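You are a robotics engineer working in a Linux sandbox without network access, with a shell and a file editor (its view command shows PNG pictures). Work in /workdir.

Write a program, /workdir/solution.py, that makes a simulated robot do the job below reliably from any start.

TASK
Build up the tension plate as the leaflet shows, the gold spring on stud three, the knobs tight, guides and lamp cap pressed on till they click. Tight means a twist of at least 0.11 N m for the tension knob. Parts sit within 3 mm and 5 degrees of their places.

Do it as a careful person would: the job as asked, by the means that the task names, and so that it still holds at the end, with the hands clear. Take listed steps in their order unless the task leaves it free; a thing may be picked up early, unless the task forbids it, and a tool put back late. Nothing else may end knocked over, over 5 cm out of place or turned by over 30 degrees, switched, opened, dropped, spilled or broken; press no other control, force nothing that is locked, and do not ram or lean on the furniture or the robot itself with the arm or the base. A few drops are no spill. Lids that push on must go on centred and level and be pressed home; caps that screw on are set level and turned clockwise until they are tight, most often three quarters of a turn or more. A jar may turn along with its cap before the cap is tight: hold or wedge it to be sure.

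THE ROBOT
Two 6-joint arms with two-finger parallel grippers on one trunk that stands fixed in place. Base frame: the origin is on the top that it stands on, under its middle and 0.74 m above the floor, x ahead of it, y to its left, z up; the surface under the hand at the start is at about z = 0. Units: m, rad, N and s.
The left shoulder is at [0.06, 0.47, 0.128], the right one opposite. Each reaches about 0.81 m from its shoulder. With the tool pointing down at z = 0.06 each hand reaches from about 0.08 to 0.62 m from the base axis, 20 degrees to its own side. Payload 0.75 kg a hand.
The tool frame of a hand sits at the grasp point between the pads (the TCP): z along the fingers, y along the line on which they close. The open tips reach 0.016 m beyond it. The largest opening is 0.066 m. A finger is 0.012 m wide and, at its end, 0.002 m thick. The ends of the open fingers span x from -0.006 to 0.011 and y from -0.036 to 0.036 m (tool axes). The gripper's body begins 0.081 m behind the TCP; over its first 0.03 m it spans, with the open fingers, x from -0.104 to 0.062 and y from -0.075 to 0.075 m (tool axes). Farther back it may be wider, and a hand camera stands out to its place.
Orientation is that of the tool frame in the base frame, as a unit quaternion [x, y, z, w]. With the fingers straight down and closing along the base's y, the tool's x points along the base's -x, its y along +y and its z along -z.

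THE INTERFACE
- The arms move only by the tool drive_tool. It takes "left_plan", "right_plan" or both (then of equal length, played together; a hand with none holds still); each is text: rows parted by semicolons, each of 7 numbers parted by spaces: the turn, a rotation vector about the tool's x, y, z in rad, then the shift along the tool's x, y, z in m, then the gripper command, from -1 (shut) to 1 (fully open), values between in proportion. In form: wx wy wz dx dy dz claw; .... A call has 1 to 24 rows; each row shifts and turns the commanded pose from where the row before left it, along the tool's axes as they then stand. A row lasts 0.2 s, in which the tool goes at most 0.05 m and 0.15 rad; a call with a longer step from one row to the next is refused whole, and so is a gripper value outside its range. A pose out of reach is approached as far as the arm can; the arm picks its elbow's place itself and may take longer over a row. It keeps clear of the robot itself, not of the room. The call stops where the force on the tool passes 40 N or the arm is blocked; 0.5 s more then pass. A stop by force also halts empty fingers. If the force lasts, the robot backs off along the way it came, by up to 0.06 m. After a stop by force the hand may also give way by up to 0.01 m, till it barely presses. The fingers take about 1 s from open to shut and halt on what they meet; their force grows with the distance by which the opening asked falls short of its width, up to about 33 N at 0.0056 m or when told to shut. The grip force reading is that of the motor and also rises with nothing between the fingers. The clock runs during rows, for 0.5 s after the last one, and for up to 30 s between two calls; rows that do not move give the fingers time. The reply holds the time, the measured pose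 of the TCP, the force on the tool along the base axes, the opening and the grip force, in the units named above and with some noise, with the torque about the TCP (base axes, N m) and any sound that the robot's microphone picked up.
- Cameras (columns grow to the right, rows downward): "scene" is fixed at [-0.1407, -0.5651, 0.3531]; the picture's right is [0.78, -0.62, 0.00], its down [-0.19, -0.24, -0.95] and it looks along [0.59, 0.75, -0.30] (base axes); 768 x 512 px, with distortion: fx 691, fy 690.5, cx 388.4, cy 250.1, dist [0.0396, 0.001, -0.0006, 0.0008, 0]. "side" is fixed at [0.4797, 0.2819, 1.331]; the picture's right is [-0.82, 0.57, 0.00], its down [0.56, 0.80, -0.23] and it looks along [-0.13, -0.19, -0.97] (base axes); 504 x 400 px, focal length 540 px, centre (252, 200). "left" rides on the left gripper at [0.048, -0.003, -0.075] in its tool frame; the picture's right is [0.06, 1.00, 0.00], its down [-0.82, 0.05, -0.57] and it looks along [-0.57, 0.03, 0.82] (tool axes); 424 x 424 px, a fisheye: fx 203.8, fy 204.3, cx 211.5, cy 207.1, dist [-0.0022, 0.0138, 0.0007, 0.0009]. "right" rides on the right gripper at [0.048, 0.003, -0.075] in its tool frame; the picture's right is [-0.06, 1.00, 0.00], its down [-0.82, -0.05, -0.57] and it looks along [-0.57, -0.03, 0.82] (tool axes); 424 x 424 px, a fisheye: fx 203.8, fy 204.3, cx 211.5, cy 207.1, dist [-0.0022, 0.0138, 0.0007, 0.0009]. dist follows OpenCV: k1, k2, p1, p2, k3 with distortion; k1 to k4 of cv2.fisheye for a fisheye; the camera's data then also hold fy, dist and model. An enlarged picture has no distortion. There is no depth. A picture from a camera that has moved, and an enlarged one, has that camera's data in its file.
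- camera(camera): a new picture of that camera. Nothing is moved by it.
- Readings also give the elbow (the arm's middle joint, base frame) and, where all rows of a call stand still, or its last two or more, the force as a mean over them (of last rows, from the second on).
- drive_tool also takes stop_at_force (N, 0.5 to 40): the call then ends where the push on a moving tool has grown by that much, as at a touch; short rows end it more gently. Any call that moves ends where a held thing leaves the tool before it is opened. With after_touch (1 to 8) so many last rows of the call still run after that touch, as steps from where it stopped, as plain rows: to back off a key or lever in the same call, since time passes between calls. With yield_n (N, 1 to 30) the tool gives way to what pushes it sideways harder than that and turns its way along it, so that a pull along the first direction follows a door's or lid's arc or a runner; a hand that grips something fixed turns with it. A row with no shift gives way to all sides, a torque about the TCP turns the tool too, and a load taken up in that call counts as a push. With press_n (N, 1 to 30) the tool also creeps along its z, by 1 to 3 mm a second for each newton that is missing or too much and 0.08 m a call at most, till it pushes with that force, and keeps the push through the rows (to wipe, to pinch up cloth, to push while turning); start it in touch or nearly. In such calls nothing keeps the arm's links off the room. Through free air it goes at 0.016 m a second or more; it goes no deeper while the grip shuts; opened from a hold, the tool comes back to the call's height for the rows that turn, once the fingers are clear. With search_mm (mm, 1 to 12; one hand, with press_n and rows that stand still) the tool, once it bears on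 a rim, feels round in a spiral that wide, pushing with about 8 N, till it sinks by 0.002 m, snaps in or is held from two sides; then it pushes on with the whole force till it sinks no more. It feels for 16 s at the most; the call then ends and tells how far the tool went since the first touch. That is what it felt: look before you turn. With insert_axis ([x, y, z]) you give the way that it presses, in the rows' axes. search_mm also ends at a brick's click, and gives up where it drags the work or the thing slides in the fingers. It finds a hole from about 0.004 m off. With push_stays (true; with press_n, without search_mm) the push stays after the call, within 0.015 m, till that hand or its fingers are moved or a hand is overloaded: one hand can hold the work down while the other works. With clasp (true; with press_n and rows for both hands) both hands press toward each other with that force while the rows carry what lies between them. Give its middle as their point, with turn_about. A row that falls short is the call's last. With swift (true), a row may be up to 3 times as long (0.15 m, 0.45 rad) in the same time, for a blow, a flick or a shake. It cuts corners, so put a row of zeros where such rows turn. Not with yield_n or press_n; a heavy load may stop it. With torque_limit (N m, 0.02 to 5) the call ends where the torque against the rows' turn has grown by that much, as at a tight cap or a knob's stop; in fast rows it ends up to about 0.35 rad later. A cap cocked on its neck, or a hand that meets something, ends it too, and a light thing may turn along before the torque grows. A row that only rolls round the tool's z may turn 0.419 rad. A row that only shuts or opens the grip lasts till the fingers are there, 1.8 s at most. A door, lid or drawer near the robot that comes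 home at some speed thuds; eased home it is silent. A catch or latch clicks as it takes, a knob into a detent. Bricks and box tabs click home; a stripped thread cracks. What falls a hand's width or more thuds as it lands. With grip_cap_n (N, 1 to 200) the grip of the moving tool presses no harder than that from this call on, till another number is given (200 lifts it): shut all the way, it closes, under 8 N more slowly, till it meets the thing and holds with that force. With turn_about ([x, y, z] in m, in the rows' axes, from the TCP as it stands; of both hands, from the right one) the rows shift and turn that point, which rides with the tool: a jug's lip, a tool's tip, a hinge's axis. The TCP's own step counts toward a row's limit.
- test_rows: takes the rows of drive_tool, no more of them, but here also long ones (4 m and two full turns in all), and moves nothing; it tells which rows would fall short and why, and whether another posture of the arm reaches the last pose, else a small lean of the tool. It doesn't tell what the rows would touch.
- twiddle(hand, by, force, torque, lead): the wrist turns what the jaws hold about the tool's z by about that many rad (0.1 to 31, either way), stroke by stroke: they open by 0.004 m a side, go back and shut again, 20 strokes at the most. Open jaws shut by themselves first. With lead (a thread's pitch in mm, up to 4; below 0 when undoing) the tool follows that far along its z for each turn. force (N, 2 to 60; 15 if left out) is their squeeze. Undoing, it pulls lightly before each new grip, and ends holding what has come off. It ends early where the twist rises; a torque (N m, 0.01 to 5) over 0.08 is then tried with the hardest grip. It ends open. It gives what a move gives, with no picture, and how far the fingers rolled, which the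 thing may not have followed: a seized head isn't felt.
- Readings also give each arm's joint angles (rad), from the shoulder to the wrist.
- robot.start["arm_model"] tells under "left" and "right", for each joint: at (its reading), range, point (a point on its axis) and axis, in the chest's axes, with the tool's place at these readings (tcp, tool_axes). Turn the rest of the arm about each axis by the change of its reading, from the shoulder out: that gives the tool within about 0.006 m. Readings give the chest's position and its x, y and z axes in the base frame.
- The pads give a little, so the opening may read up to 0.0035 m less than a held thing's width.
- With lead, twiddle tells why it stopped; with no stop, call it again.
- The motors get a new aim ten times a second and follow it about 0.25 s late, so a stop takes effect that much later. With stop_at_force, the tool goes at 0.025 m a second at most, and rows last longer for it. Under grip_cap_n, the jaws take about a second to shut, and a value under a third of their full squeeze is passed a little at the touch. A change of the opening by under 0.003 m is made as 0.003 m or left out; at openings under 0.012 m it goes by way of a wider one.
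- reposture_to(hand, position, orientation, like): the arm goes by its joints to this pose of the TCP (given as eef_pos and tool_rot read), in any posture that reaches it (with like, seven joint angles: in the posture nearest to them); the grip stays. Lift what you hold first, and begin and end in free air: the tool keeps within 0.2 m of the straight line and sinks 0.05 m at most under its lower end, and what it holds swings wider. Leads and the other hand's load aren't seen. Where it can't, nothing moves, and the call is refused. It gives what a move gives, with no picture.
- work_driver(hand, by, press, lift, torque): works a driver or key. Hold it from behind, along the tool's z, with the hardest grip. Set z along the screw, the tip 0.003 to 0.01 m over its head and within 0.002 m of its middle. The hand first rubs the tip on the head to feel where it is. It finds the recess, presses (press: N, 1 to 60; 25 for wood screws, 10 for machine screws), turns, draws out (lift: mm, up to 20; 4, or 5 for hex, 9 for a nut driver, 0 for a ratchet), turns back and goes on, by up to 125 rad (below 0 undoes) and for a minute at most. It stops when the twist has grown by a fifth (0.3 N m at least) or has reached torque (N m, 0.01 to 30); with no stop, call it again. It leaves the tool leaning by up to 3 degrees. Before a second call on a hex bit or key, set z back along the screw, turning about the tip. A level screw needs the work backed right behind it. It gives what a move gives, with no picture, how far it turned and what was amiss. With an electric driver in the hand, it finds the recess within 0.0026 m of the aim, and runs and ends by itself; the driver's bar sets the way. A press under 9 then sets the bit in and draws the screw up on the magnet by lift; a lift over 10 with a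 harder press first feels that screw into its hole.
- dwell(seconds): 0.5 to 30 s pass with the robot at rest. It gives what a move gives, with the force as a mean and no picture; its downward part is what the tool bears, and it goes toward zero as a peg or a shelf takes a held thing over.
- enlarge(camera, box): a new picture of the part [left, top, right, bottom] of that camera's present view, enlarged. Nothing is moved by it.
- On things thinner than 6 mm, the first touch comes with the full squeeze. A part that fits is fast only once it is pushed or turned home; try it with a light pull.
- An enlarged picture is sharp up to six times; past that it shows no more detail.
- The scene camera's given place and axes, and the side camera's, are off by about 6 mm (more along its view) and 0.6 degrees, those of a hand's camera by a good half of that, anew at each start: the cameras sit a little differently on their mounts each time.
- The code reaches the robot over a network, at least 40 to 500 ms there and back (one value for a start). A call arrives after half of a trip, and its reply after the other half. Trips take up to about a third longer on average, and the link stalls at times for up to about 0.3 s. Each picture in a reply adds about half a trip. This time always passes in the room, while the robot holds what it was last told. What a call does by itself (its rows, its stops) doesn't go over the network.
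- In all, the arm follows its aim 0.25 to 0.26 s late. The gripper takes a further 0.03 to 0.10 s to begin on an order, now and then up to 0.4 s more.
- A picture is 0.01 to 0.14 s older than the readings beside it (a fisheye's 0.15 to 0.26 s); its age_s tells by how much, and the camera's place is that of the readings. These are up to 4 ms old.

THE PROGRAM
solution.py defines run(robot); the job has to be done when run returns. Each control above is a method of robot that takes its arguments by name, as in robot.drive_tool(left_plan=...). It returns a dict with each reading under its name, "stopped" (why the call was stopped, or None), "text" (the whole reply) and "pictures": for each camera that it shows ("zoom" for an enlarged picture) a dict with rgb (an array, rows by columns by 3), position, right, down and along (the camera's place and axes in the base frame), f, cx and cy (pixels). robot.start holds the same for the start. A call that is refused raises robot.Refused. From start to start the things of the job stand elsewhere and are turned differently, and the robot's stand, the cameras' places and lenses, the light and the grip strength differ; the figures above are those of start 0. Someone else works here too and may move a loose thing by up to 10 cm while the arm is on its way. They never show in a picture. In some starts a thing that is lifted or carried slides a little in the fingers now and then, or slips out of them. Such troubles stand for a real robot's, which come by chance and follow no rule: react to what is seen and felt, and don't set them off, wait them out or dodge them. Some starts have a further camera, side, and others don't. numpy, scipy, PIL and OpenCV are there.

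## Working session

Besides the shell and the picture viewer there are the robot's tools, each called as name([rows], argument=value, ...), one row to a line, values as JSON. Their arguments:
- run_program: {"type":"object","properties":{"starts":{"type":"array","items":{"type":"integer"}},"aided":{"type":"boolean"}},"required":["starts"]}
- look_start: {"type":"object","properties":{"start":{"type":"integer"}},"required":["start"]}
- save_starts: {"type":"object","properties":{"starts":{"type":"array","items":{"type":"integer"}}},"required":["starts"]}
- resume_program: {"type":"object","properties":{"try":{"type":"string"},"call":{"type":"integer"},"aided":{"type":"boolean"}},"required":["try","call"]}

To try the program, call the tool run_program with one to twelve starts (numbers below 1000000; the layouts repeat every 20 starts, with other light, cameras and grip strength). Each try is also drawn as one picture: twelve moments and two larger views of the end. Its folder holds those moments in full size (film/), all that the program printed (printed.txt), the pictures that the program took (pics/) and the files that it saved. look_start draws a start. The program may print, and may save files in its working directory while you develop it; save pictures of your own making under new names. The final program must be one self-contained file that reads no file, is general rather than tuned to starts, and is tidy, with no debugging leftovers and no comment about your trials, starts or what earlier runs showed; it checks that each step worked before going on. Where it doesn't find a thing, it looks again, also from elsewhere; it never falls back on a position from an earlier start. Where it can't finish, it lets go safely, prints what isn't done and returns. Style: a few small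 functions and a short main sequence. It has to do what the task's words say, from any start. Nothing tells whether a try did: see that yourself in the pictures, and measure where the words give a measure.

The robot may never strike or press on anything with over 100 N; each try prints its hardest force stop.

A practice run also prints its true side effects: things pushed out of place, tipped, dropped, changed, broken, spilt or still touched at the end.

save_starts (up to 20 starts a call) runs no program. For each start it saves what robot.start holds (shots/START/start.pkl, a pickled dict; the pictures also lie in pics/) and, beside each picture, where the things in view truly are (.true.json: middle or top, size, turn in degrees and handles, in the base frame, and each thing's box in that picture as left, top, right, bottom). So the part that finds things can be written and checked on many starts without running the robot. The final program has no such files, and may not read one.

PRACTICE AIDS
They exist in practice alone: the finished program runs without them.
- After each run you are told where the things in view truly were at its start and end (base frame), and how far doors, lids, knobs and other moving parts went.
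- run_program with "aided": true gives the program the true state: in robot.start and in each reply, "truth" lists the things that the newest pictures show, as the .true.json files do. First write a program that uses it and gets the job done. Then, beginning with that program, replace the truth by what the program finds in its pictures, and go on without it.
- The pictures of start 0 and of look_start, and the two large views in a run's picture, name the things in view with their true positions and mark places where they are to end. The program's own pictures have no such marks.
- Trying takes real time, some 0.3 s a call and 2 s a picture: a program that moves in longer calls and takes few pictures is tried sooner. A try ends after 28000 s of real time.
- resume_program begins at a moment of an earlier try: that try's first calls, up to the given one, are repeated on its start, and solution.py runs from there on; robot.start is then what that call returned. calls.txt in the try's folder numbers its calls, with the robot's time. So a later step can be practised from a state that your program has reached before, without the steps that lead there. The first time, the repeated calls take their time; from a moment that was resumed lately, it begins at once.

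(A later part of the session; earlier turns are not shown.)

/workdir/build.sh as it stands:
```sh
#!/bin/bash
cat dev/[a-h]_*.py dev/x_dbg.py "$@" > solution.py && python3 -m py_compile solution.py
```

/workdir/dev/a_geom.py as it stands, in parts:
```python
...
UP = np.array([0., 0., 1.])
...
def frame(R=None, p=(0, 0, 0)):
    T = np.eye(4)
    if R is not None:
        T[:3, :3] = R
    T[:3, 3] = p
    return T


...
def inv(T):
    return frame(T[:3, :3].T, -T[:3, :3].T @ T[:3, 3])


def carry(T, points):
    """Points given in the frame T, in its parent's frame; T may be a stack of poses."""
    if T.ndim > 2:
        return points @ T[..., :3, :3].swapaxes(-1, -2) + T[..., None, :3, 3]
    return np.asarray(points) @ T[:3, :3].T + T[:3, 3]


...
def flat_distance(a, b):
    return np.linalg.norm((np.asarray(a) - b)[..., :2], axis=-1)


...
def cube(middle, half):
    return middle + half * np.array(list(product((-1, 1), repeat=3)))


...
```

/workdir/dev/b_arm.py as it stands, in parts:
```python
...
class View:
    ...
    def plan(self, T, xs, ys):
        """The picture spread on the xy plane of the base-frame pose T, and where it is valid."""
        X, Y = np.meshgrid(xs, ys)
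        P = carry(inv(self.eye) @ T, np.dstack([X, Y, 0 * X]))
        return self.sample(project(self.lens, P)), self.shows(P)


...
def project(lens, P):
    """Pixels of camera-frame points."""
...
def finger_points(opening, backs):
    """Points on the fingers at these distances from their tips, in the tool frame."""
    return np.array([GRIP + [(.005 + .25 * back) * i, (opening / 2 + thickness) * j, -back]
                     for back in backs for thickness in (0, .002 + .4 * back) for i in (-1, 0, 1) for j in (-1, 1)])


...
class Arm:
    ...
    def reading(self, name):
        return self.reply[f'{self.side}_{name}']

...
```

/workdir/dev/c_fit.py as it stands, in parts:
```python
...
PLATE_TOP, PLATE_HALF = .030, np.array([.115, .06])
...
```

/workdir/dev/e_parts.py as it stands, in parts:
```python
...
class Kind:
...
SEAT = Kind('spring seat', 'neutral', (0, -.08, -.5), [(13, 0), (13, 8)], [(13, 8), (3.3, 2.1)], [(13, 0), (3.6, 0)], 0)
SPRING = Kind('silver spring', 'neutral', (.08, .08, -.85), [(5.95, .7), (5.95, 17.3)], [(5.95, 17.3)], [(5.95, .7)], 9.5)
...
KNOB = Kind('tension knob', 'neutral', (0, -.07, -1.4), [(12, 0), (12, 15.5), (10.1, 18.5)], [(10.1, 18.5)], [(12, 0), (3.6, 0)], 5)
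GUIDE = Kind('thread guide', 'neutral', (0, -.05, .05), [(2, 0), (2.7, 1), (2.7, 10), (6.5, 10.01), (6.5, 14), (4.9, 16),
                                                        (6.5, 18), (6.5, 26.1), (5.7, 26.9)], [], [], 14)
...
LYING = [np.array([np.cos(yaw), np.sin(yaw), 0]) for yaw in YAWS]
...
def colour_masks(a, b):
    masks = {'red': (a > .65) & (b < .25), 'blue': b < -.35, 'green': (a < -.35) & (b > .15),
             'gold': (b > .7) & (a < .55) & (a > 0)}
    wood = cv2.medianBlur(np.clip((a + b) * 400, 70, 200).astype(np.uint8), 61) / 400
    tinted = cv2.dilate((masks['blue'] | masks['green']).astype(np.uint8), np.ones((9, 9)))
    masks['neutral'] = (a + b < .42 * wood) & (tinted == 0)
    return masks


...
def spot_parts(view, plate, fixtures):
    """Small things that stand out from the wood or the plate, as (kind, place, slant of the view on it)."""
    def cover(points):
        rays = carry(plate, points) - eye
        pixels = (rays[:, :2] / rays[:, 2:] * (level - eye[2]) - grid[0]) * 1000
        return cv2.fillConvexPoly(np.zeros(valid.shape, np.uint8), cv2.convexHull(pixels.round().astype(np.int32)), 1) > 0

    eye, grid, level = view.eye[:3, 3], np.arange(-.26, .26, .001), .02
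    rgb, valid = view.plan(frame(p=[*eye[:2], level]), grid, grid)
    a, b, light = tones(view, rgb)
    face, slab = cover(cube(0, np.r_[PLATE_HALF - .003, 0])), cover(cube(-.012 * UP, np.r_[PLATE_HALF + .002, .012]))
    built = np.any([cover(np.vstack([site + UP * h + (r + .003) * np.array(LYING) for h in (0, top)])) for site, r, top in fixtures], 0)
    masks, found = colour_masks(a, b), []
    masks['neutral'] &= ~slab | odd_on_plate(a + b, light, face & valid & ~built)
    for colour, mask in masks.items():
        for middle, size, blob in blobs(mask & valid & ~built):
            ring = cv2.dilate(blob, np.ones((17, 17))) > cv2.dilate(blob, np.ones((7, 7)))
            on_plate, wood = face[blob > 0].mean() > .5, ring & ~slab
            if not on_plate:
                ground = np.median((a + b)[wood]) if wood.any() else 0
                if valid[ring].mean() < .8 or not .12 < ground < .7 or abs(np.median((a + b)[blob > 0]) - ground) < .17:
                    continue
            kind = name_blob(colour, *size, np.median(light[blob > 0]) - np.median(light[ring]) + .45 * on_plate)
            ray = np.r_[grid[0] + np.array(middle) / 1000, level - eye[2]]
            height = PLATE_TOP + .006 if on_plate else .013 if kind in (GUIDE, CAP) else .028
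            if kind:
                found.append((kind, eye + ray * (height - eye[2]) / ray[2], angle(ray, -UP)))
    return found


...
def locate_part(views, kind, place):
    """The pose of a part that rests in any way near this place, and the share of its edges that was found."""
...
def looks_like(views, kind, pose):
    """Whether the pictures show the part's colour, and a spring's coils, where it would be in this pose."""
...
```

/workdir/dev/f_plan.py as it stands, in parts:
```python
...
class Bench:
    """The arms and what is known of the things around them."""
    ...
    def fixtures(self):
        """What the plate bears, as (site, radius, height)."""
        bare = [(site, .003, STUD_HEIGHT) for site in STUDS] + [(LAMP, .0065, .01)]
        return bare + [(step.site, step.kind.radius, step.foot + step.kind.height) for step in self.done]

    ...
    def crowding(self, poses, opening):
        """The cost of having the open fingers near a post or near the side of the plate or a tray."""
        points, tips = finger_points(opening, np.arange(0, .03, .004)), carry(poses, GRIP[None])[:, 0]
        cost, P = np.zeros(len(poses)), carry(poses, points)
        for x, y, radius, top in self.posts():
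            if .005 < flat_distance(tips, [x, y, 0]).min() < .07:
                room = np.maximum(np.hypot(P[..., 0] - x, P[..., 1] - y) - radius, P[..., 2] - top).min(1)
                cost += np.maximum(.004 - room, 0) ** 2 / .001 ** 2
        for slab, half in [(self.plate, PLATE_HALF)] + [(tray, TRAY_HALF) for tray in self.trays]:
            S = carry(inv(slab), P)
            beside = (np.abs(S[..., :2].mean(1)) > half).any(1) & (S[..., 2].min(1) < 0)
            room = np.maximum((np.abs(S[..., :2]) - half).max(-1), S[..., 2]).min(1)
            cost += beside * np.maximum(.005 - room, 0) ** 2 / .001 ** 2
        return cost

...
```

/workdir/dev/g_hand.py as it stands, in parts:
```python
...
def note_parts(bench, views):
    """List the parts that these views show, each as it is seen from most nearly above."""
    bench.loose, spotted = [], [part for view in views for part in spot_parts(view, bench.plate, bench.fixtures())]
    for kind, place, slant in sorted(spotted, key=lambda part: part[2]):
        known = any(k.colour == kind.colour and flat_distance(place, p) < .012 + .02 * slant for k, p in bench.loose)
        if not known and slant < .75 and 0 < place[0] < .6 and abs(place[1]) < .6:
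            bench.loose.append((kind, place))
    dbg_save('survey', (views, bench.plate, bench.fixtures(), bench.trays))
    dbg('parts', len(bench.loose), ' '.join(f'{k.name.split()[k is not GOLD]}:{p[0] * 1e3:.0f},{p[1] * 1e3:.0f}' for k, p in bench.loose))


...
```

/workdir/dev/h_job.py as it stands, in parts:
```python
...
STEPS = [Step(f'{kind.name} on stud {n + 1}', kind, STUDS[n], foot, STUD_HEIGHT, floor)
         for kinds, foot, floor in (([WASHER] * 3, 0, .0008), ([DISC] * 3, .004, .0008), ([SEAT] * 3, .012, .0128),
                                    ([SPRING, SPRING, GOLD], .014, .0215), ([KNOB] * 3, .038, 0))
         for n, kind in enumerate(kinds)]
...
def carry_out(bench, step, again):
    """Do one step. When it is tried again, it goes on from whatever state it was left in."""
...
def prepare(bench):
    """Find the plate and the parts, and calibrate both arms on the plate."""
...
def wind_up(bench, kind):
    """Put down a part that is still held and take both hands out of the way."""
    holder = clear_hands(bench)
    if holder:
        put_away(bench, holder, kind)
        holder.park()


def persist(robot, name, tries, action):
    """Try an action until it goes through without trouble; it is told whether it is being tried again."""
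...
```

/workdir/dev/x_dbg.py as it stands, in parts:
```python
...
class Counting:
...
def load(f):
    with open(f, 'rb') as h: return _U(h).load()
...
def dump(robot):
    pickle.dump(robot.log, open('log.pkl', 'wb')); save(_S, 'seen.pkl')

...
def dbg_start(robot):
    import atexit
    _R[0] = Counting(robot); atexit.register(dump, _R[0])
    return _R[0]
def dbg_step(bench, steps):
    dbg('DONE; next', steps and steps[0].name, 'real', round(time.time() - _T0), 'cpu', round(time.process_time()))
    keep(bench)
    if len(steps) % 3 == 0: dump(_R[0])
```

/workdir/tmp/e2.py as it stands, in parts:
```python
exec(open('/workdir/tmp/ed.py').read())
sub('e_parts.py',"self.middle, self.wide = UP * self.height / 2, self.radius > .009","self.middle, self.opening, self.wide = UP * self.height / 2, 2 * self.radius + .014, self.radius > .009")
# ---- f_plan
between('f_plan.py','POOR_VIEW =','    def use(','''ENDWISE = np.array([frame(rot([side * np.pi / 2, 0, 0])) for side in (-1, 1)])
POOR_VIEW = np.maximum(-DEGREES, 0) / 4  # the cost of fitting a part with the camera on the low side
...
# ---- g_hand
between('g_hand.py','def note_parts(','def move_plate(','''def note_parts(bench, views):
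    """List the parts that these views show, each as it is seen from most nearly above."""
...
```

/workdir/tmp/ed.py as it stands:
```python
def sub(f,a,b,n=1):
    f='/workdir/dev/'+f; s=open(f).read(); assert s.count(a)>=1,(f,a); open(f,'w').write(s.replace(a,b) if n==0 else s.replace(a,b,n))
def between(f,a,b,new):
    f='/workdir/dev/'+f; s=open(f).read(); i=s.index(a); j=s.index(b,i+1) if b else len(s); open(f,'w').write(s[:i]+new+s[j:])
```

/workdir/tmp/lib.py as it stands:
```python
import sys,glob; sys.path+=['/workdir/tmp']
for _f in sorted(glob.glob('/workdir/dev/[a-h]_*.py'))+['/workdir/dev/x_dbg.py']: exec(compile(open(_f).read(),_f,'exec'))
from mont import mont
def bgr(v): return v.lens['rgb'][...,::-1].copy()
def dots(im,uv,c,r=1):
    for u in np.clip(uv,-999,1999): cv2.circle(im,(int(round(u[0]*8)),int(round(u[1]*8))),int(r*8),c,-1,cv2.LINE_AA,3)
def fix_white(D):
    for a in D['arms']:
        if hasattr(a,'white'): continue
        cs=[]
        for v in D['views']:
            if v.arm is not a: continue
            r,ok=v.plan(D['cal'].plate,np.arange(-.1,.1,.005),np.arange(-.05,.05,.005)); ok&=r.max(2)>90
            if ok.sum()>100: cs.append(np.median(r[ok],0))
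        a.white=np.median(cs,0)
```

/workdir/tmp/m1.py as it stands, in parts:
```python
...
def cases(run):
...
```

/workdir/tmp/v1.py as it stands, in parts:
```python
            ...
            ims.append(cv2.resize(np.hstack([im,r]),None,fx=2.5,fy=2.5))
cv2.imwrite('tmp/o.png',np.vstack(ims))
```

```bash
cd /workdir && cat > tmp/e3.py <<'E'
exec(open('/workdir/tmp/ed.py').read())
sub('f_plan.py',"""            if .005 < flat_distance(tips, [x, y, 0]).min() < .07:
                room = np.maximum(np.hypot(P[..., 0] - x, P[..., 1] - y) - radius, P[..., 2] - top).min(1)
                cost += np.maximum(.004 - room, 0) ** 2 / .001 ** 2
""","""            away = flat_distance(tips, [x, y, 0])
            if away.min() < .07:
                room = np.maximum(np.hypot(P[..., 0] - x, P[..., 1] - y) - radius, P[..., 2] - top).min(1)
                cost += (away > .005) * np.maximum(.004 - room, 0) ** 2 / .001 ** 2
""")
E
python3 tmp/e3.py; ls shots | head -30; python3 -c "
import json,glob
f=glob.glob('shots/0/**/*.true.json',recursive=True); print(f)
print(open(f[0]).read()[:900])"; cat > tmp/w1.py <<'E'
exec(open('tmp/lib.py').read())
from collections import Counter
def dbg(*a): pass
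for run in sorted(glob.glob('runs/030_*')):
    S=load(run+'/seen.pkl'); V=[d for n,t,d in S if t=='sweep']
    if not V: continue
    st=sorted(glob.glob(run+'/state*.pkl'),key=lambda f:int(f.split('state')[1][:-4]))
    b=load(st[0]); b.done=[]; b.snags=[]; t=time.time(); note_parts(b,V[0])
    c=Counter(k.name for k,p in b.loose)
    print(run,len(b.loose),round(time.time()-t,1),dict(c))
    exp={'felt washer':3,'tension disc':3,'spring seat':3,'silver spring':2,'gold spring':1,'tension knob':3,'thread guide':3,'lamp cap':1}
    for k,n in exp.items():
        if c[k]!=n: print('    ',k,[(p*1e3).round() for kk,p in b.loose if kk.name==k])
E
python3 tmp/w1.py
```

```text
0
1
10
11
12
13
14
15
16
17
18
19
2
3
4
5
6
7
8
9
['shots/0/pics/000_side.true.json', 'shots/0/pics/000_scene.true.json', 'shots/0/pics/000_right.true.json', 'shots/0/pics/000_left.true.json']
{"time_s": 0.0, "things": [{"name": "tension plate", "centre": [0.388, 0.13, 0.039], "size": [0.23, 0.12, 0.066], "yaw": -6.0, "tilt": 0, "foot_top_z": [0.006, 0.072], "box": [191, 211, 298, 296]}, {"name": "felt washer", "centre": [0.273, 0.394, 0.027], "size": [0.026, 0.026, 0.004], "yaw": 0.0, "tilt": 0, "foot_top_z": [0.025, 0.029], "box": [343, 308, 354, 319]}, {"name": "tension disc", "centre": [0.343, 0.395, 0.029], "size": [0.032, 0.03, 0.008], "yaw": 0.0, "tilt": 0, "foot_top_z": [0.025, 0.033], "box": [318, 324, 332, 338]}, {"name": "spring seat", "centre": [0.413, 0.395, 0.029], "size": [0.026, 0.025, 0.008], "yaw": 0.0, "tilt": 0, "foot_top_z": [0.025, 0.033], "box": [295, 343, 307, 355]}, {"name": "spring", "centre": [0.346, -0.199, 0.03], "size": [0.013, 0.013, 0.018], "yaw": 0.0, "tilt": 0, "foot_top_z": [0.021, 0.039]}, {"name": "felt washer", "centre": [0.273, 0.332, 0.0
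runs/030_start101 23 1.2 {'tension disc': 3, 'thread guide': 6, 'silver spring': 3, 'felt washer': 3, 'gold spring': 1, 'tension knob': 3, 'spring seat': 3, 'lamp cap': 1}
     silver spring [array([357., -93.,  28.]), array([ 352., -214.,   28.]), array([ 291., -202.,   28.])]
     thread guide [array([ 257., -267.,   13.]), array([211.,  17.,  13.]), array([ 517., -235.,   13.]), array([356., 134.,  36.]), array([374.,  91.,  36.]), array([379., 276.,  13.])]
runs/030_start102 26 1.2 {'lamp cap': 1, 'silver spring': 4, 'thread guide': 4, 'tension disc': 3, 'felt washer': 3, 'gold spring': 1, 'spring seat': 5, 'tension knob': 5}
     spring seat [array([399., 247.,  28.]), array([396., 311.,  28.]), array([403., 183.,  28.]), array([362.,  45.,  36.]), array([422., -13.,  28.])]
     silver spring [array([ 359., -287.,   28.]), array([ 353., -165.,   28.]), array([295., -37.,  36.]), array([ 317., -300.,   28.])]
     tension knob [array([ 430., -283.,   28.]), array([ 427., -219.,   28.]), array([ 425., -162.,   28.]), array([ 544., -267.,   28.]), array([562., 263.,  28.])]
     thread guide [array([ 235., -271.,   13.]), array([ 179., -247.,   13.]), array([198., -37.,  13.]), array([386., -47.,  36.])]
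runs/030_start104 22 1.2 {'silver spring': 2, 'thread guide': 5, 'felt washer': 3, 'tension disc': 3, 'spring seat': 3, 'lamp cap': 1, 'gold spring': 1, 'tension knob': 4}
     tension knob [array([415., -91.,  28.]), array([ 410., -214.,   28.]), array([ 413., -155.,   28.]), array([ 297., -192.,   28.])]
     thread guide [array([ 239., -277.,   13.]), array([204., -20.,  13.]), array([ 497., -193.,   13.]), array([363.,  98.,  36.]), array([367., 280.,  13.])]
runs/030_start106 21 1.2 {'tension disc': 3, 'thread guide': 3, 'lamp cap': 1, 'silver spring': 2, 'felt washer': 3, 'spring seat': 4, 'gold spring': 1, 'tension knob': 4}
     spring seat [array([423., 440.,  28.]), array([423., 318.,  28.]), array([423., 377.,  28.]), array([356., 323.,  28.])]
     tension knob [array([426., -92.,  28.]), array([425., -28.,  28.]), array([ 425., -156.,   28.]), array([ 510., -193.,   28.])]
runs/030_start107 24 1.2 {'silver spring': 6, 'lamp cap': 1, 'tension disc': 3, 'gold spring': 1, 'felt washer': 3, 'spring seat': 3, 'tension knob': 3, 'thread guide': 4}
     silver spring [array([345., -60.,  28.]), array([ 340., -185.,   28.]), array([291., 112.,  36.]), array([380., 150.,  28.]), array([299.,  64.,  36.]), array([452.,  -3.,  28.])]
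     thread guide [array([439., 162.,  13.]), array([451., -32.,  13.]), array([ 500., -148.,   13.]), array([362., 310.,  13.])]
runs/030_start110 24 1.1 {'tension disc': 3, 'felt washer': 3, 'silver spring': 4, 'thread guide': 5, 'spring seat': 4, 'tension knob': 3, 'gold spring': 1, 'lamp cap': 1}
     spring seat [array([401., 233.,  28.]), array([400., 296.,  28.]), array([403., 169.,  28.]), array([333., 301.,  28.])]
     silver spring [array([ 342., -303.,   28.]), array([ 340., -175.,   28.]), array([286., -22.,  36.]), array([335.,  55.,  36.])]
     thread guide [array([ 356., -124.,   13.]), array([ 261., -373.,   13.]), array([296., -42.,  36.]), array([288.,  49.,  36.]), array([ 460., -158.,   13.])]
runs/030_start112 28 1.1 {'tension disc': 3, 'silver spring': 3, 'felt washer': 3, 'thread guide': 8, 'spring seat': 5, 'lamp cap': 1, 'gold spring': 1, 'tension knob': 4}
     spring seat [array([409., 273.,  28.]), array([403., 396.,  28.]), array([406., 336.,  28.]), array([341.,  98.,  36.]), array([337., 338.,  28.])]
     silver spring [array([356., -75.,  28.]), array([ 362., -197.,   28.]), array([ 297., -187.,   28.])]
     tension knob [array([426., -72.,  28.]), array([ 433., -194.,   28.]), array([ 430., -135.,   28.]), array([286., 170.,  36.])]
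     thread guide [array([189., -10.,  13.]), array([ 474., -191.,   13.]), array([329., 121.,  36.]), array([328., 409.,  13.]), array([503.,  83.,  13.]), array([332., 195.,  36.]), array([340., 290.,  13.]), array([373., 199.,  36.])]
runs/030_start113 22 1.1 {'silver spring': 4, 'tension disc': 3, 'felt washer': 3, 'tension knob': 3, 'thread guide': 4, 'gold spring': 1, 'spring seat': 3, 'lamp cap': 1}
     silver spring [array([ 343., -240.,   28.]), array([ 344., -118.,   28.]), array([334.,  79.,  36.]), array([428., 261.,  28.])]
     thread guide [array([ 322., -309.,   13.]), array([ 470., -224.,   13.]), array([ 490., -275.,   13.]), array([347., 320.,  13.])]
runs/030_start114 35 1.1 {'thread guide': 9, 'tension disc': 3, 'lamp cap': 1, 'silver spring': 4, 'felt washer': 4, 'gold spring': 1, 'spring seat': 7, 'tension knob': 6}
     felt washer [array([286., 273.,  28.]), array([285., 396.,  28.]), array([285., 335.,  28.]), array([ 530., -335.,   28.])]
     spring seat [array([ 240., -333.,   28.]), array([427., 274.,  28.]), array([427., 397.,  28.]), array([427., 338.,  28.]), array([300.,  88.,  36.]), array([301., 113.,  36.]), array([358., 343.,  28.])]
     silver spring [array([360., -73.,  28.]), array([ 360., -195.,   28.]), array([298., 174.,  36.]), array([299., 198.,  36.])]
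     tension knob [array([ 430., -195.,   28.]), array([430., -72.,  28.]), array([ 430., -136.,   28.]), array([ 289., -178.,   28.]), array([327., 366.,  28.]), array([ 267., -489.,   28.])]
     thread guide [array([188., -60.,  13.]), array([ 243., -148.,   13.]), array([336., 202.,  36.]), array([502., 137.,  13.]), array([378., 118.,  36.]), array([366., 293.,  13.]), array([362.,  76.,  36.]), array([325., 146.,  36.]), array([393.,  94.,  36.])]
runs/030_start117 27 1.1 {'tension disc': 3, 'silver spring': 3, 'lamp cap': 1, 'felt washer': 3, 'spring seat': 3, 'tension knob': 4, 'gold spring': 1, 'thread guide': 9}
     silver spring [array([ 351., -115.,   28.]), array([354.,  11.,  28.]), array([354., 433.,  28.])]
     tension knob [array([422., -51.,  28.]), array([ 422., -115.,   28.]), array([425.,   9.,  28.]), array([295., -41.,  28.])]
     thread guide [array([ 259., -566.,   13.]), array([473., -73.,  13.]), array([ 259., -597.,   13.]), array([494., 180.,  13.]), array([502.,  98.,  13.]), array([304., 213.,  36.]), array([315., 244.,  36.]), array([285., 271.,  36.]), array([264., 290.,  36.])]
```

```bash
cd /workdir && cat > tmp/w2.py <<'E'
exec(open('tmp/lib.py').read())
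import json
def dbg(*a): pass
def truth(s):
    T={}
    for f in glob.glob(f'shots/{s%20}/pics/*.true.json'):
        for t in json.load(open(f))['things']: T[(t['name'],*t['centre'])]=t
    return [t for t in T.values() if max(t['size'])<.04]
ims=[];labs=[]
for run in sorted(glob.glob('runs/030_*')):
    S=load(run+'/seen.pkl'); V=[d for n,t,d in S if t=='sweep']
    if not V: continue
    st=sorted(glob.glob(run+'/state*.pkl'),key=lambda f:int(f.split('state')[1][:-4]))
    b=load(st[0]); b.done=[]; b.snags=[]; note_parts(b,V[0]); tr=truth(int(run.split('start')[1]))
    allp=[(v,p) for v in V[0] for p in spot_parts(v,b.plate,b.fixtures())]
    errs=[]
    for k,p in b.loose:
        d=[flat_distance(p,t['centre']) for t in tr if t['name'].split()[-1]==k.name.split()[-1]]
        if min(d,default=1)<.012: errs.append(min(d)); continue
        v,part=min(allp,key=lambda x:np.linalg.norm(x[1][1]-p))
        n=sum(flat_distance(x[1][1],p)<.012 for x in allp)
        g=np.arange(-.04,.04,.0005); rgb,_=v.plan(frame(p=p),g,g)
        ims.append(np.clip(rgb[...,::-1],0,255).astype(np.uint8).copy()); labs.append(f'{run[-3:]} {k.name.split()[-1]} n{n} s{part[2]:.2f}')
    print(run,len(tr),len(errs),np.percentile(errs,[50,90,100])*1e3)
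print(len(ims))
for i,l in zip(ims,labs): cv2.putText(i,l,(2,12),0,.4,(0,0,255),1)
ims+= [ims[0]*0]*9
cv2.imwrite('tmp/o.png',np.vstack([np.hstack(ims[i:i+9]) for i in range(0,len(labs),9)]))
E
python3 tmp/w2.py
```

```text
runs/030_start101 15 13 [ 9.18 11.7  11.85]
runs/030_start102 15 15 [ 8.03  9.65 10.07]
runs/030_start104 15 13 [ 8.43 10.85 11.46]
runs/030_start106 15 15 [1.47 3.54 3.71]
runs/030_start107 15 15 [ 7.68 10.33 11.22]
runs/030_start110 15 15 [2.7  4.42 5.03]
runs/030_start112 15 15 [3.23 4.26 4.71]
runs/030_start113 15 15 [6.68 8.24 8.78]
runs/030_start114 15 15 [2.6  5.26 5.49]
runs/030_start117 15 15 [3.43 4.81 5.22]
106
```

View /workdir/tmp/o.png

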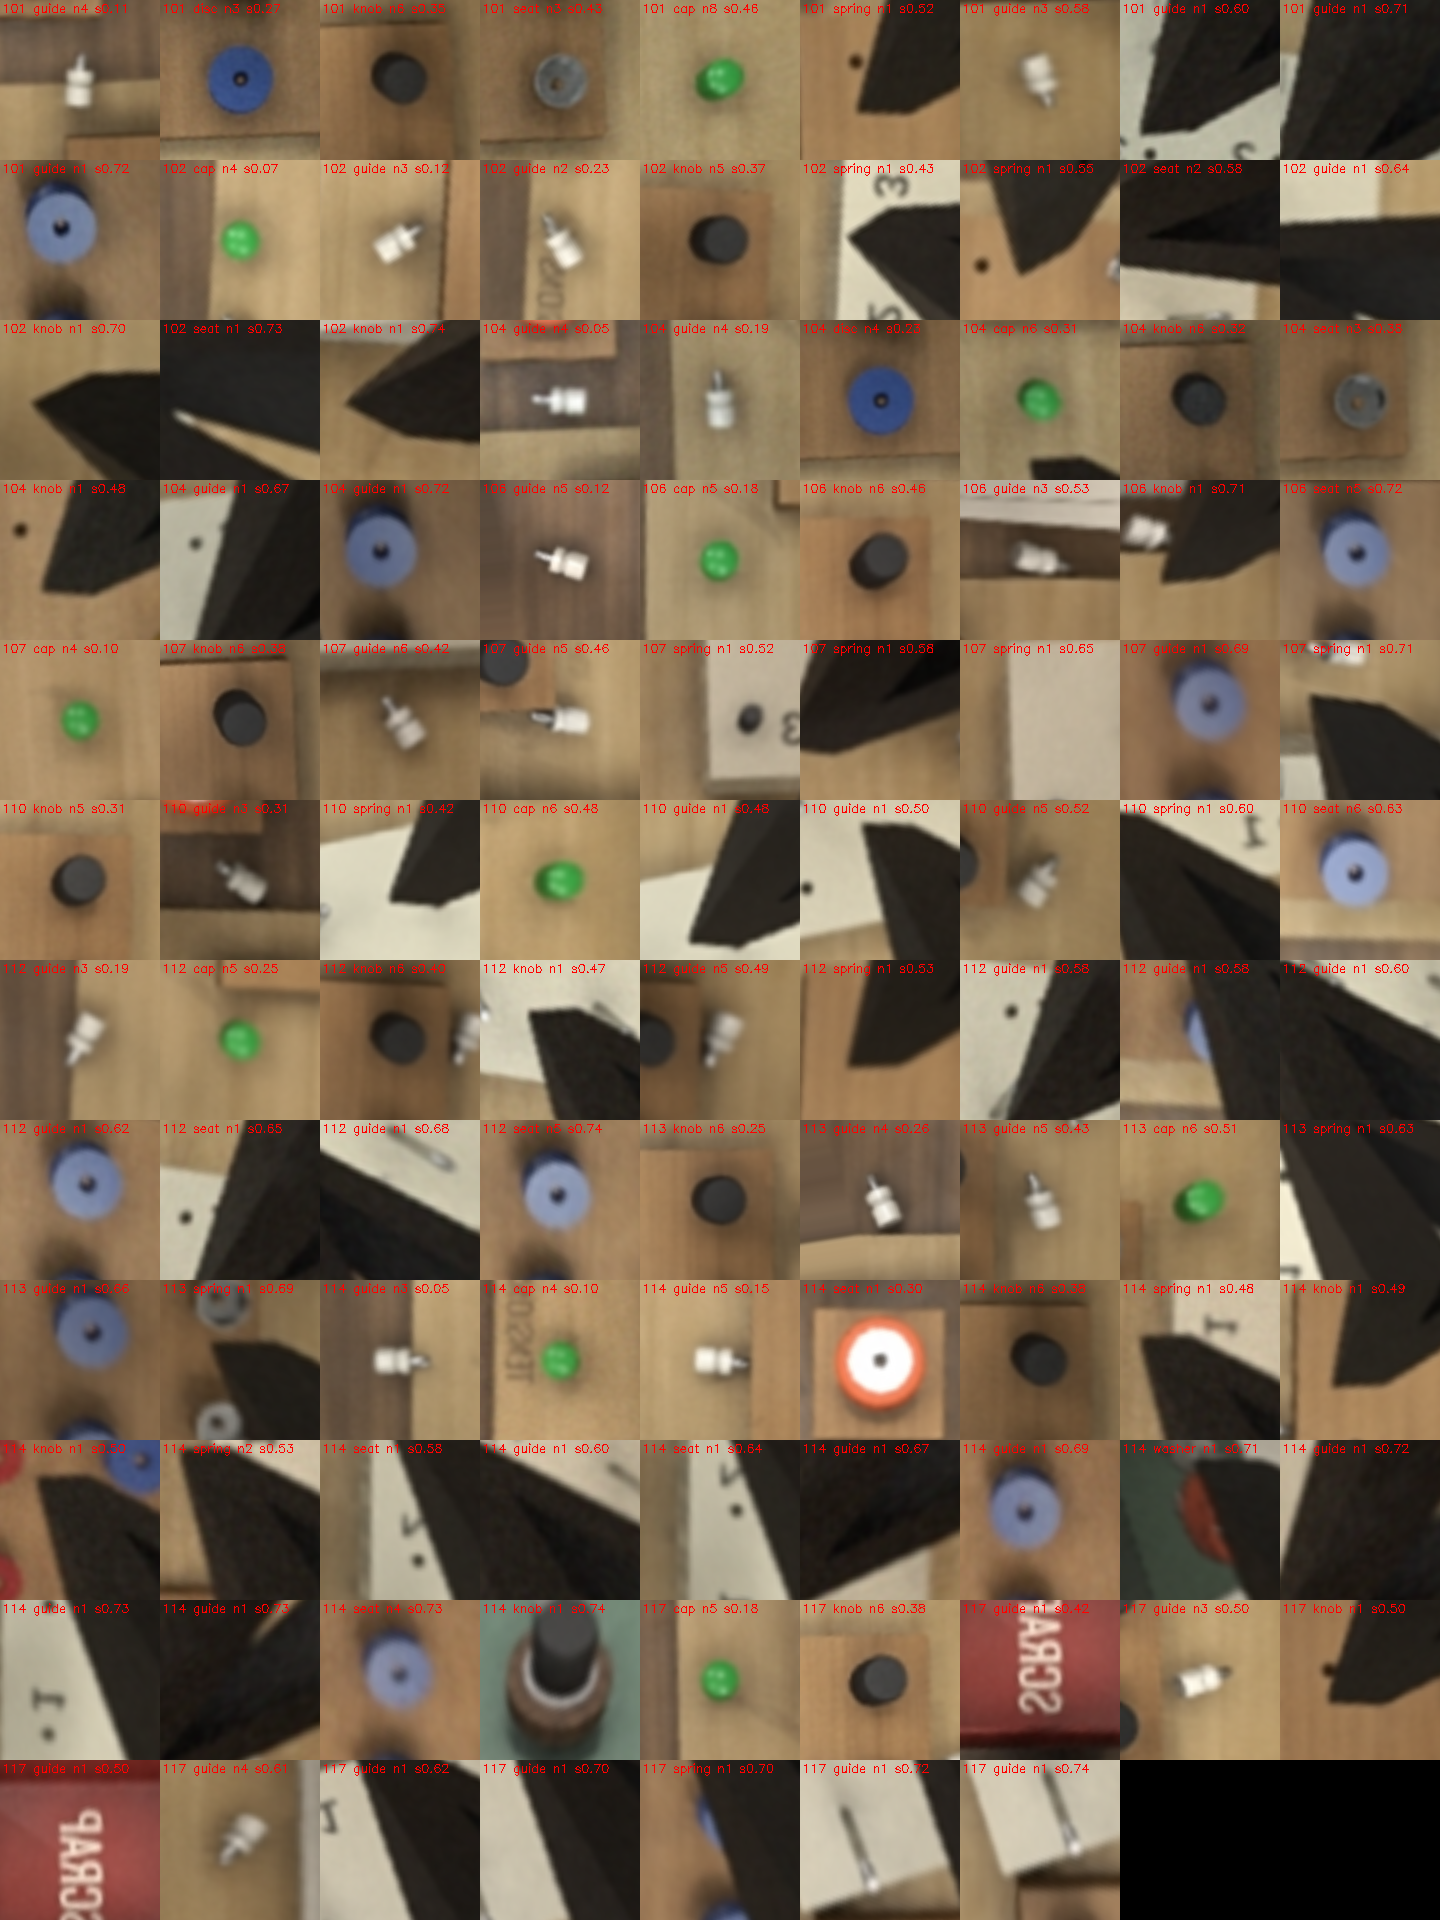

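```bash
cd /workdir && cat > tmp/e4.py <<'E'
exec(open('/workdir/tmp/ed.py').read())
sub('e_parts.py',"""    def cover(points):
        rays = carry(plate, points) - eye
""","""    def cover(T, points):
        rays = carry(T, points) - eye
""")
between('e_parts.py',"    face, slab = cover(","    masks, found =","""    fingers = finger_points(.066, (-.002, .02, .055))
    for side in (-1, 1):
        valid &= ~cover(view.tool, np.vstack([cube(point, .002) for point in fingers if point[1] * side > 0]))
    face, slab = cover(plate, cube(0, np.r_[PLATE_HALF - .003, 0])), cover(plate, cube(-.012 * UP, np.r_[PLATE_HALF + .002, .012]))
    built = np.any([cover(plate, np.vstack([site + UP * h + (radius + .003) * np.array(LYING) for h in (0, top)]))
                    for site, radius, top in fixtures], axis=0)
""")
sub('e_parts.py',"(masks['blue'] | masks['green']).astype","(masks['blue'] | masks['green'] | (a + b < -.4)).astype")
sub('e_parts.py',"""            if not on_plate:
                ground = np.median((a + b)[wood]) if wood.any() else 0
                if valid[ring].mean() < .8 or not .12 < ground < .7 or abs(np.median((a + b)[blob > 0]) - ground) < .17:
                    continue
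""","""            ground = np.median((a + b)[wood]) if wood.any() else 0
            on_wood = .12 < ground < .7 and abs(np.median((a + b)[blob > 0]) - ground) > .17
            if valid[ring].mean() < .8 or not (on_plate or on_wood):
                continue
""")
E
python3 tmp/e4.py; sed -i 's/if min(d,default=1)<.012: errs.append(min(d)); continue/if min(d,default=1)<.015: errs.append(min(d)); continue/; s/        g=np.arange(-.04/        if n>2 and k in (GUIDE,CAP,KNOB) and abs(p[1])<.45 and p[2]<.03: continue\n        g=np.arange(-.04/' tmp/w2.py; python3 tmp/w2.py; cat >> tmp/w2.py <<'E'
v=V[0][3]; im=bgr(v); f=finger_points(.066,(-.002,.01,.02,.035,.055)); dots(im,project(v.lens,carry(inv(v.arm.mount),f)),(0,255,0),2); cv2.imwrite('tmp/a.png',cv2.resize(im,None,fx=1.5,fy=1.5))
E
python3 tmp/w2.py >/dev/null
```

```text
runs/030_start101 15 15 [10.09 12.07 13.98]
runs/030_start102 15 15 [ 8.03  9.65 10.07]
runs/030_start104 15 15 [ 9.34 11.8  14.35]
runs/030_start106 15 15 [1.47 3.54 3.71]
runs/030_start107 15 15 [ 7.68 10.33 11.22]
runs/030_start110 15 15 [2.7  4.42 5.03]
runs/030_start112 15 15 [3.23 4.26 4.71]
runs/030_start113 15 15 [6.68 8.24 8.78]
runs/030_start114 15 15 [2.6  5.26 5.49]
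runs/030_start117 15 15 [3.43 4.81 5.22]
12Traceback (most recent call last):
  File "/workdir/tmp/w2.py", line 30, in <module>
    v=V[0][3]; im=bgr(v); f=finger_points(.066,(-.002,.01,.02,.035,.055)); dots(im,project(v.lens,carry(inv(v.arm.mount),f)),(0,255,0),2); cv2.imwrite('tmp/a.png',cv2.resize(im,None,fx=1.5,fy=1.5))
      ~^^^
IndexError: list index out of range
```

View /workdir/tmp/o.png

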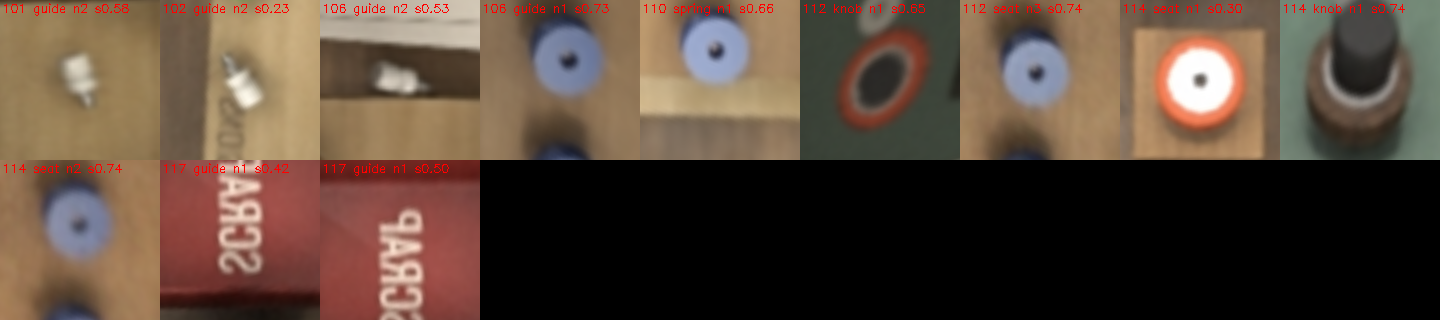

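View /workdir/tmp/a.png

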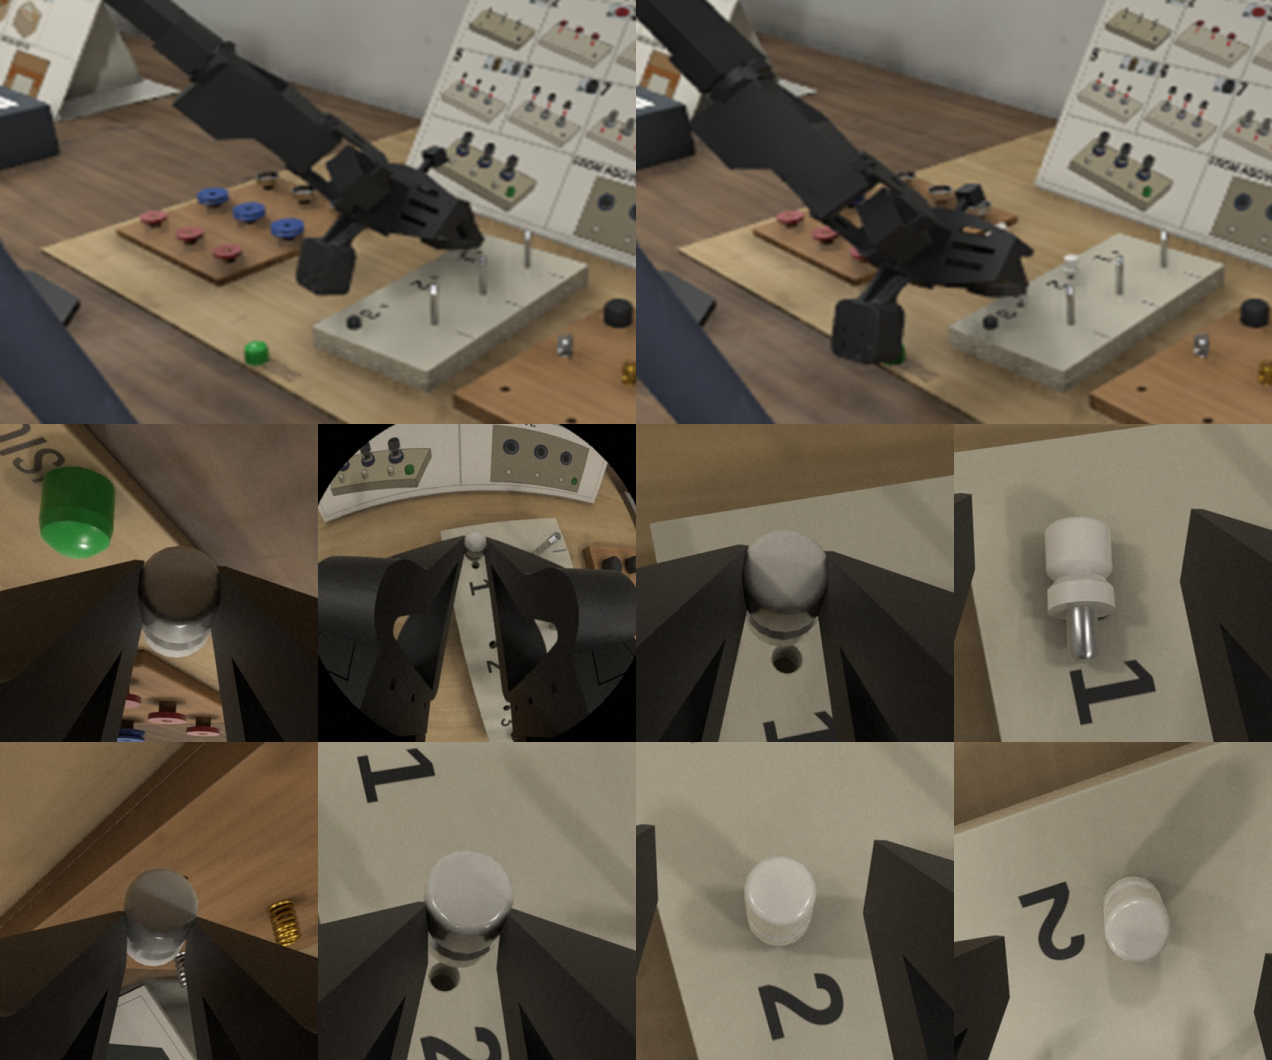

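```bash
cd /workdir && cat > tmp/e5.py <<'E'
exec(open('/workdir/tmp/ed.py').read())
sub('g_hand.py',"known = any(k.colour == kind.colour and flat_distance","known = any((k.colour == kind.colour or slant > .6) and flat_distance")
E
python3 tmp/e5.py; cat > tmp/w3.py <<'E'
exec(open('tmp/lib.py').read())
def dbg(*a): pass
C=load('tmp/cases.pkl'); rng=np.random.default_rng(0)
C=[c for c in C if c[2][1].colour=='neutral'][int(sys.argv[1])::6]
for run,n,d in C:
    views,kind,_,old=d
    for other in (SEAT,SPRING,KNOB,GUIDE):
        if other is kind: continue
        pose,share=locate_part(views,other,carry(old,kind.middle)); ok=looks_like(views,other,pose)
        if share>.3 and ok: print(run[5:-9],n,kind.name,'as',other.name,round(share,2),pose[:3,2],flush=True)
print(len(C))
E
(python3 tmp/w3.py 0 > tmp/w3a.txt & python3 tmp/w3.py 3 > tmp/w3b.txt; wait); cat tmp/w3a.txt tmp/w3b.txt
```

```text
030_start101 678 silver spring as spring seat 0.31 [-0.72 -0.69  0.  ]
030_start114 1204 thread guide as spring seat 0.3 [-0.73  0.68 -0.  ]
24
030_start102 759 tension knob as spring seat 0.32 [ 0. -1.  0.]
030_start106 1167 thread guide as spring seat 0.38 [ 0.25 -0.97 -0.  ]
030_start106 1167 thread guide as tension knob 0.33 [ 0.  1. -0.]
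23
```

```bash
cd /workdir && cat tmp/l1a.txt tmp/l1b.txt | python3 -c "
import sys,re,collections,numpy as np
d=collections.defaultdict(list)
for l in sys.stdin:
    m=re.search(r'\d+ (\D+?) +fits.*=> ([\d.]+)',l)
    if m: d[m[1]].append(float(m[2]))
for k,v in d.items(): print(k,len(v),np.percentile(v,[0,10,50]))
"; sed -n 1,3p tmp/l1a.txt | cut -c1-250; sed -n '/^def dbg_start/,$p' dev/x_dbg.py; grep -n "left the tool" runs/030_start10[17]/log.pkl -c; python3 -c "
import pickle
L=pickle.load(open('runs/030_start107/log.pkl','rb'))
for n,name,kw,r in L:
    if 'left the tool' in str(r.get('stopped')): print(n,r['stopped'],r['left_opening'],r.get('heard')); print(r['text'][-400:])
"
```

```text
felt washer 58 [0.69  0.717 0.785]
spring seat 31 [0.76 0.78 0.82]
tension knob 36 [0.38  0.535 0.62 ]
thread guide 37 [0.49 0.65 0.69]
lamp cap 10 [0.58 0.58 0.76]
tension disc 38 [0.41  0.667 0.72 ]
silver spring 36 [0.18  0.21  0.415]
gold spring 7 [0.6 0.6 0.6]
029_start0 100 felt washer     fits [0.8  0.38 0.78 0.41]     tone [ 0.01 -0.    0.05] => 0.8 True [ 0.07 -0.02  0.19] 0 z 25.9 [0. 0. 1.] t 0.4 
029_start0 196 spring seat     fits [0.51 0.31 0.77 0.31]     tone [-0.06  0.01 -0.6 ] => 0.77 True [0.01 0.01 0.04] 0 z 26.6 [0. 0. 1.] t 0.8 
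029_start11 97 felt washer     fits [0.79 0.33 0.78 0.27]     tone [-0.03  0.08 -0.22] => 0.79 True [0.05 0.   0.2 ] 0 z 24.4 [0. 0. 1.] t 0.4 
def dbg_start(robot):
    import atexit
    _R[0] = Counting(robot); atexit.register(dump, _R[0])
    return _R[0]
def dbg_step(bench, steps):
    dbg('DONE; next', steps and steps[0].name, 'real', round(time.time() - _T0), 'cpu', round(time.process_time()))
    keep(bench)
    if len(steps) % 3 == 0: dump(_R[0])
runs/030_start101/log.pkl:3
runs/030_start107/log.pkl:6
200 stopped in row 10 (left hand): the held thing left the tool; the commanded pose is now the measured one 0.0073 None
.066
right_grasp_force: 0.1
right_joint angles: [0.035, -0.421, 0.0, 1.866, 0.117, 1.693, 0.12]
right_elbow: [-0.0081, -0.472, 0.4262]
left joints allow a turn about the tool's z of: [0.873, -5.236]
chest position: [0.0, 0.0, 0.128]
chest axes: [[1.0, 0.0, 0.0], [0.0, 1.0, 0.0], [0.0, 0.0, 1.0]]
stopped in row 10 (left hand): the held thing left the tool; the commanded pose is now the measured one
622 stopped in row 8 (left hand): the held thing left the tool; the commanded pose is now the measured one 0.0 None
.066
right_grasp_force: 0.0
right_joint angles: [0.024, -0.391, 0.0, 1.864, 0.134, 1.688, 0.106]
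right_elbow: [0.0007, -0.4712, 0.4279]
left joints allow a turn about the tool's z of: [0.349, -5.585]
chest position: [0.0, 0.0, 0.128]
chest axes: [[1.0, 0.0, 0.0], [0.0, 1.0, 0.0], [0.0, 0.0, 1.0]]
stopped in row 8 (left hand): the held thing left the tool; the commanded pose is now the measured one
```

```bash
cd /workdir && cat > dev/y_chaos.py <<'E'


# ---- development only: lets parts fall on purpose, to exercise the recovery
CH = dict(bench=None, left=None, rng=None, p=P_DROP)
_plain = Counting.__getattr__
def _chaotic(s, name):
    f = _plain(s, name)
    if name != 'drive_tool': return f
    def call(**kw):
        b = CH['bench']
        arm = b and next((a for a in b.arms if a.load is not None and f'{a.side}_plan' in kw), None)
        if arm is None or CH['left'] is None or len(kw) > 1 or sum(a.load is not None for a in b.arms) > 1: return f(**kw)
        key = f'{arm.side}_plan'; rows = [r.split() for r in kw[key].split(';')]
        moving = [r for r in rows if any(float(x) for x in r[:6])]
        if len(moving) < CH['left'] or len(rows) < 5:
            CH['left'] = max(CH['left'] - len(moving), 1); return f(**kw)
        k, CH['left'] = CH['left'] - 1, None
        wide = f"{min((arm.reading('opening') + .012) / .033 - 1, 1):.3f}"
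        rows = (rows + [['0'] * 7] * 4)[:min(k + 4, 24)]
        for r in rows[min(k, 21):]: r[6] = wide
        f(**{key: ';'.join(' '.join(r) for r in rows)})
        r = dict(f(**{key: ';'.join(['0 0 0 0 0 0 -1'] * 4)}))
        r['stopped'] = 'the held thing left the tool'
        dbg('CHAOS drop from', np.array(r[f'{arm.side}_eef_pos']) * 1e3)
        return r
    return call
Counting.__getattr__ = _chaotic

def run(robot):
    robot = dbg_start(robot)
    bench = CH['bench'] = Bench(robot)
    rng = np.random.default_rng(int(abs(robot.start['left_eef_pos'][0]) * 1e4) + SEED)
    steps = [s for s in STEPS if WHICH(s)]
    if persist(robot, 'looking round', 3, lambda again: prepare(bench)):
        while steps:
            CH['left'] = int(rng.choice([rng.integers(6, 14), rng.integers(10, 32)])) if rng.random() < CH['p'] else None
            ok = persist(robot, steps[0].name, 6, lambda again: carry_out(bench, steps[0], again))
            CH['left'] = None
            print('done:' if ok else 'NOT DONE:', steps[0].name)
            if not ok: persist(robot, 'clearing the hands', 3, lambda again: wind_up(bench, steps[0].kind))
            steps.pop(0); dbg_step(bench, steps); dump(robot)
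    persist(robot, 'clearing the hands', 3, lambda again: wind_up(bench, None))
E
cat > tmp/cfg.py <<'E'

P_DROP, SEED = 1., 0
WHICH = lambda s: s.name[-1] not in '23'
E
./build.sh tmp/cfg.py dev/y_chaos.py
```

```text
(no output)
```

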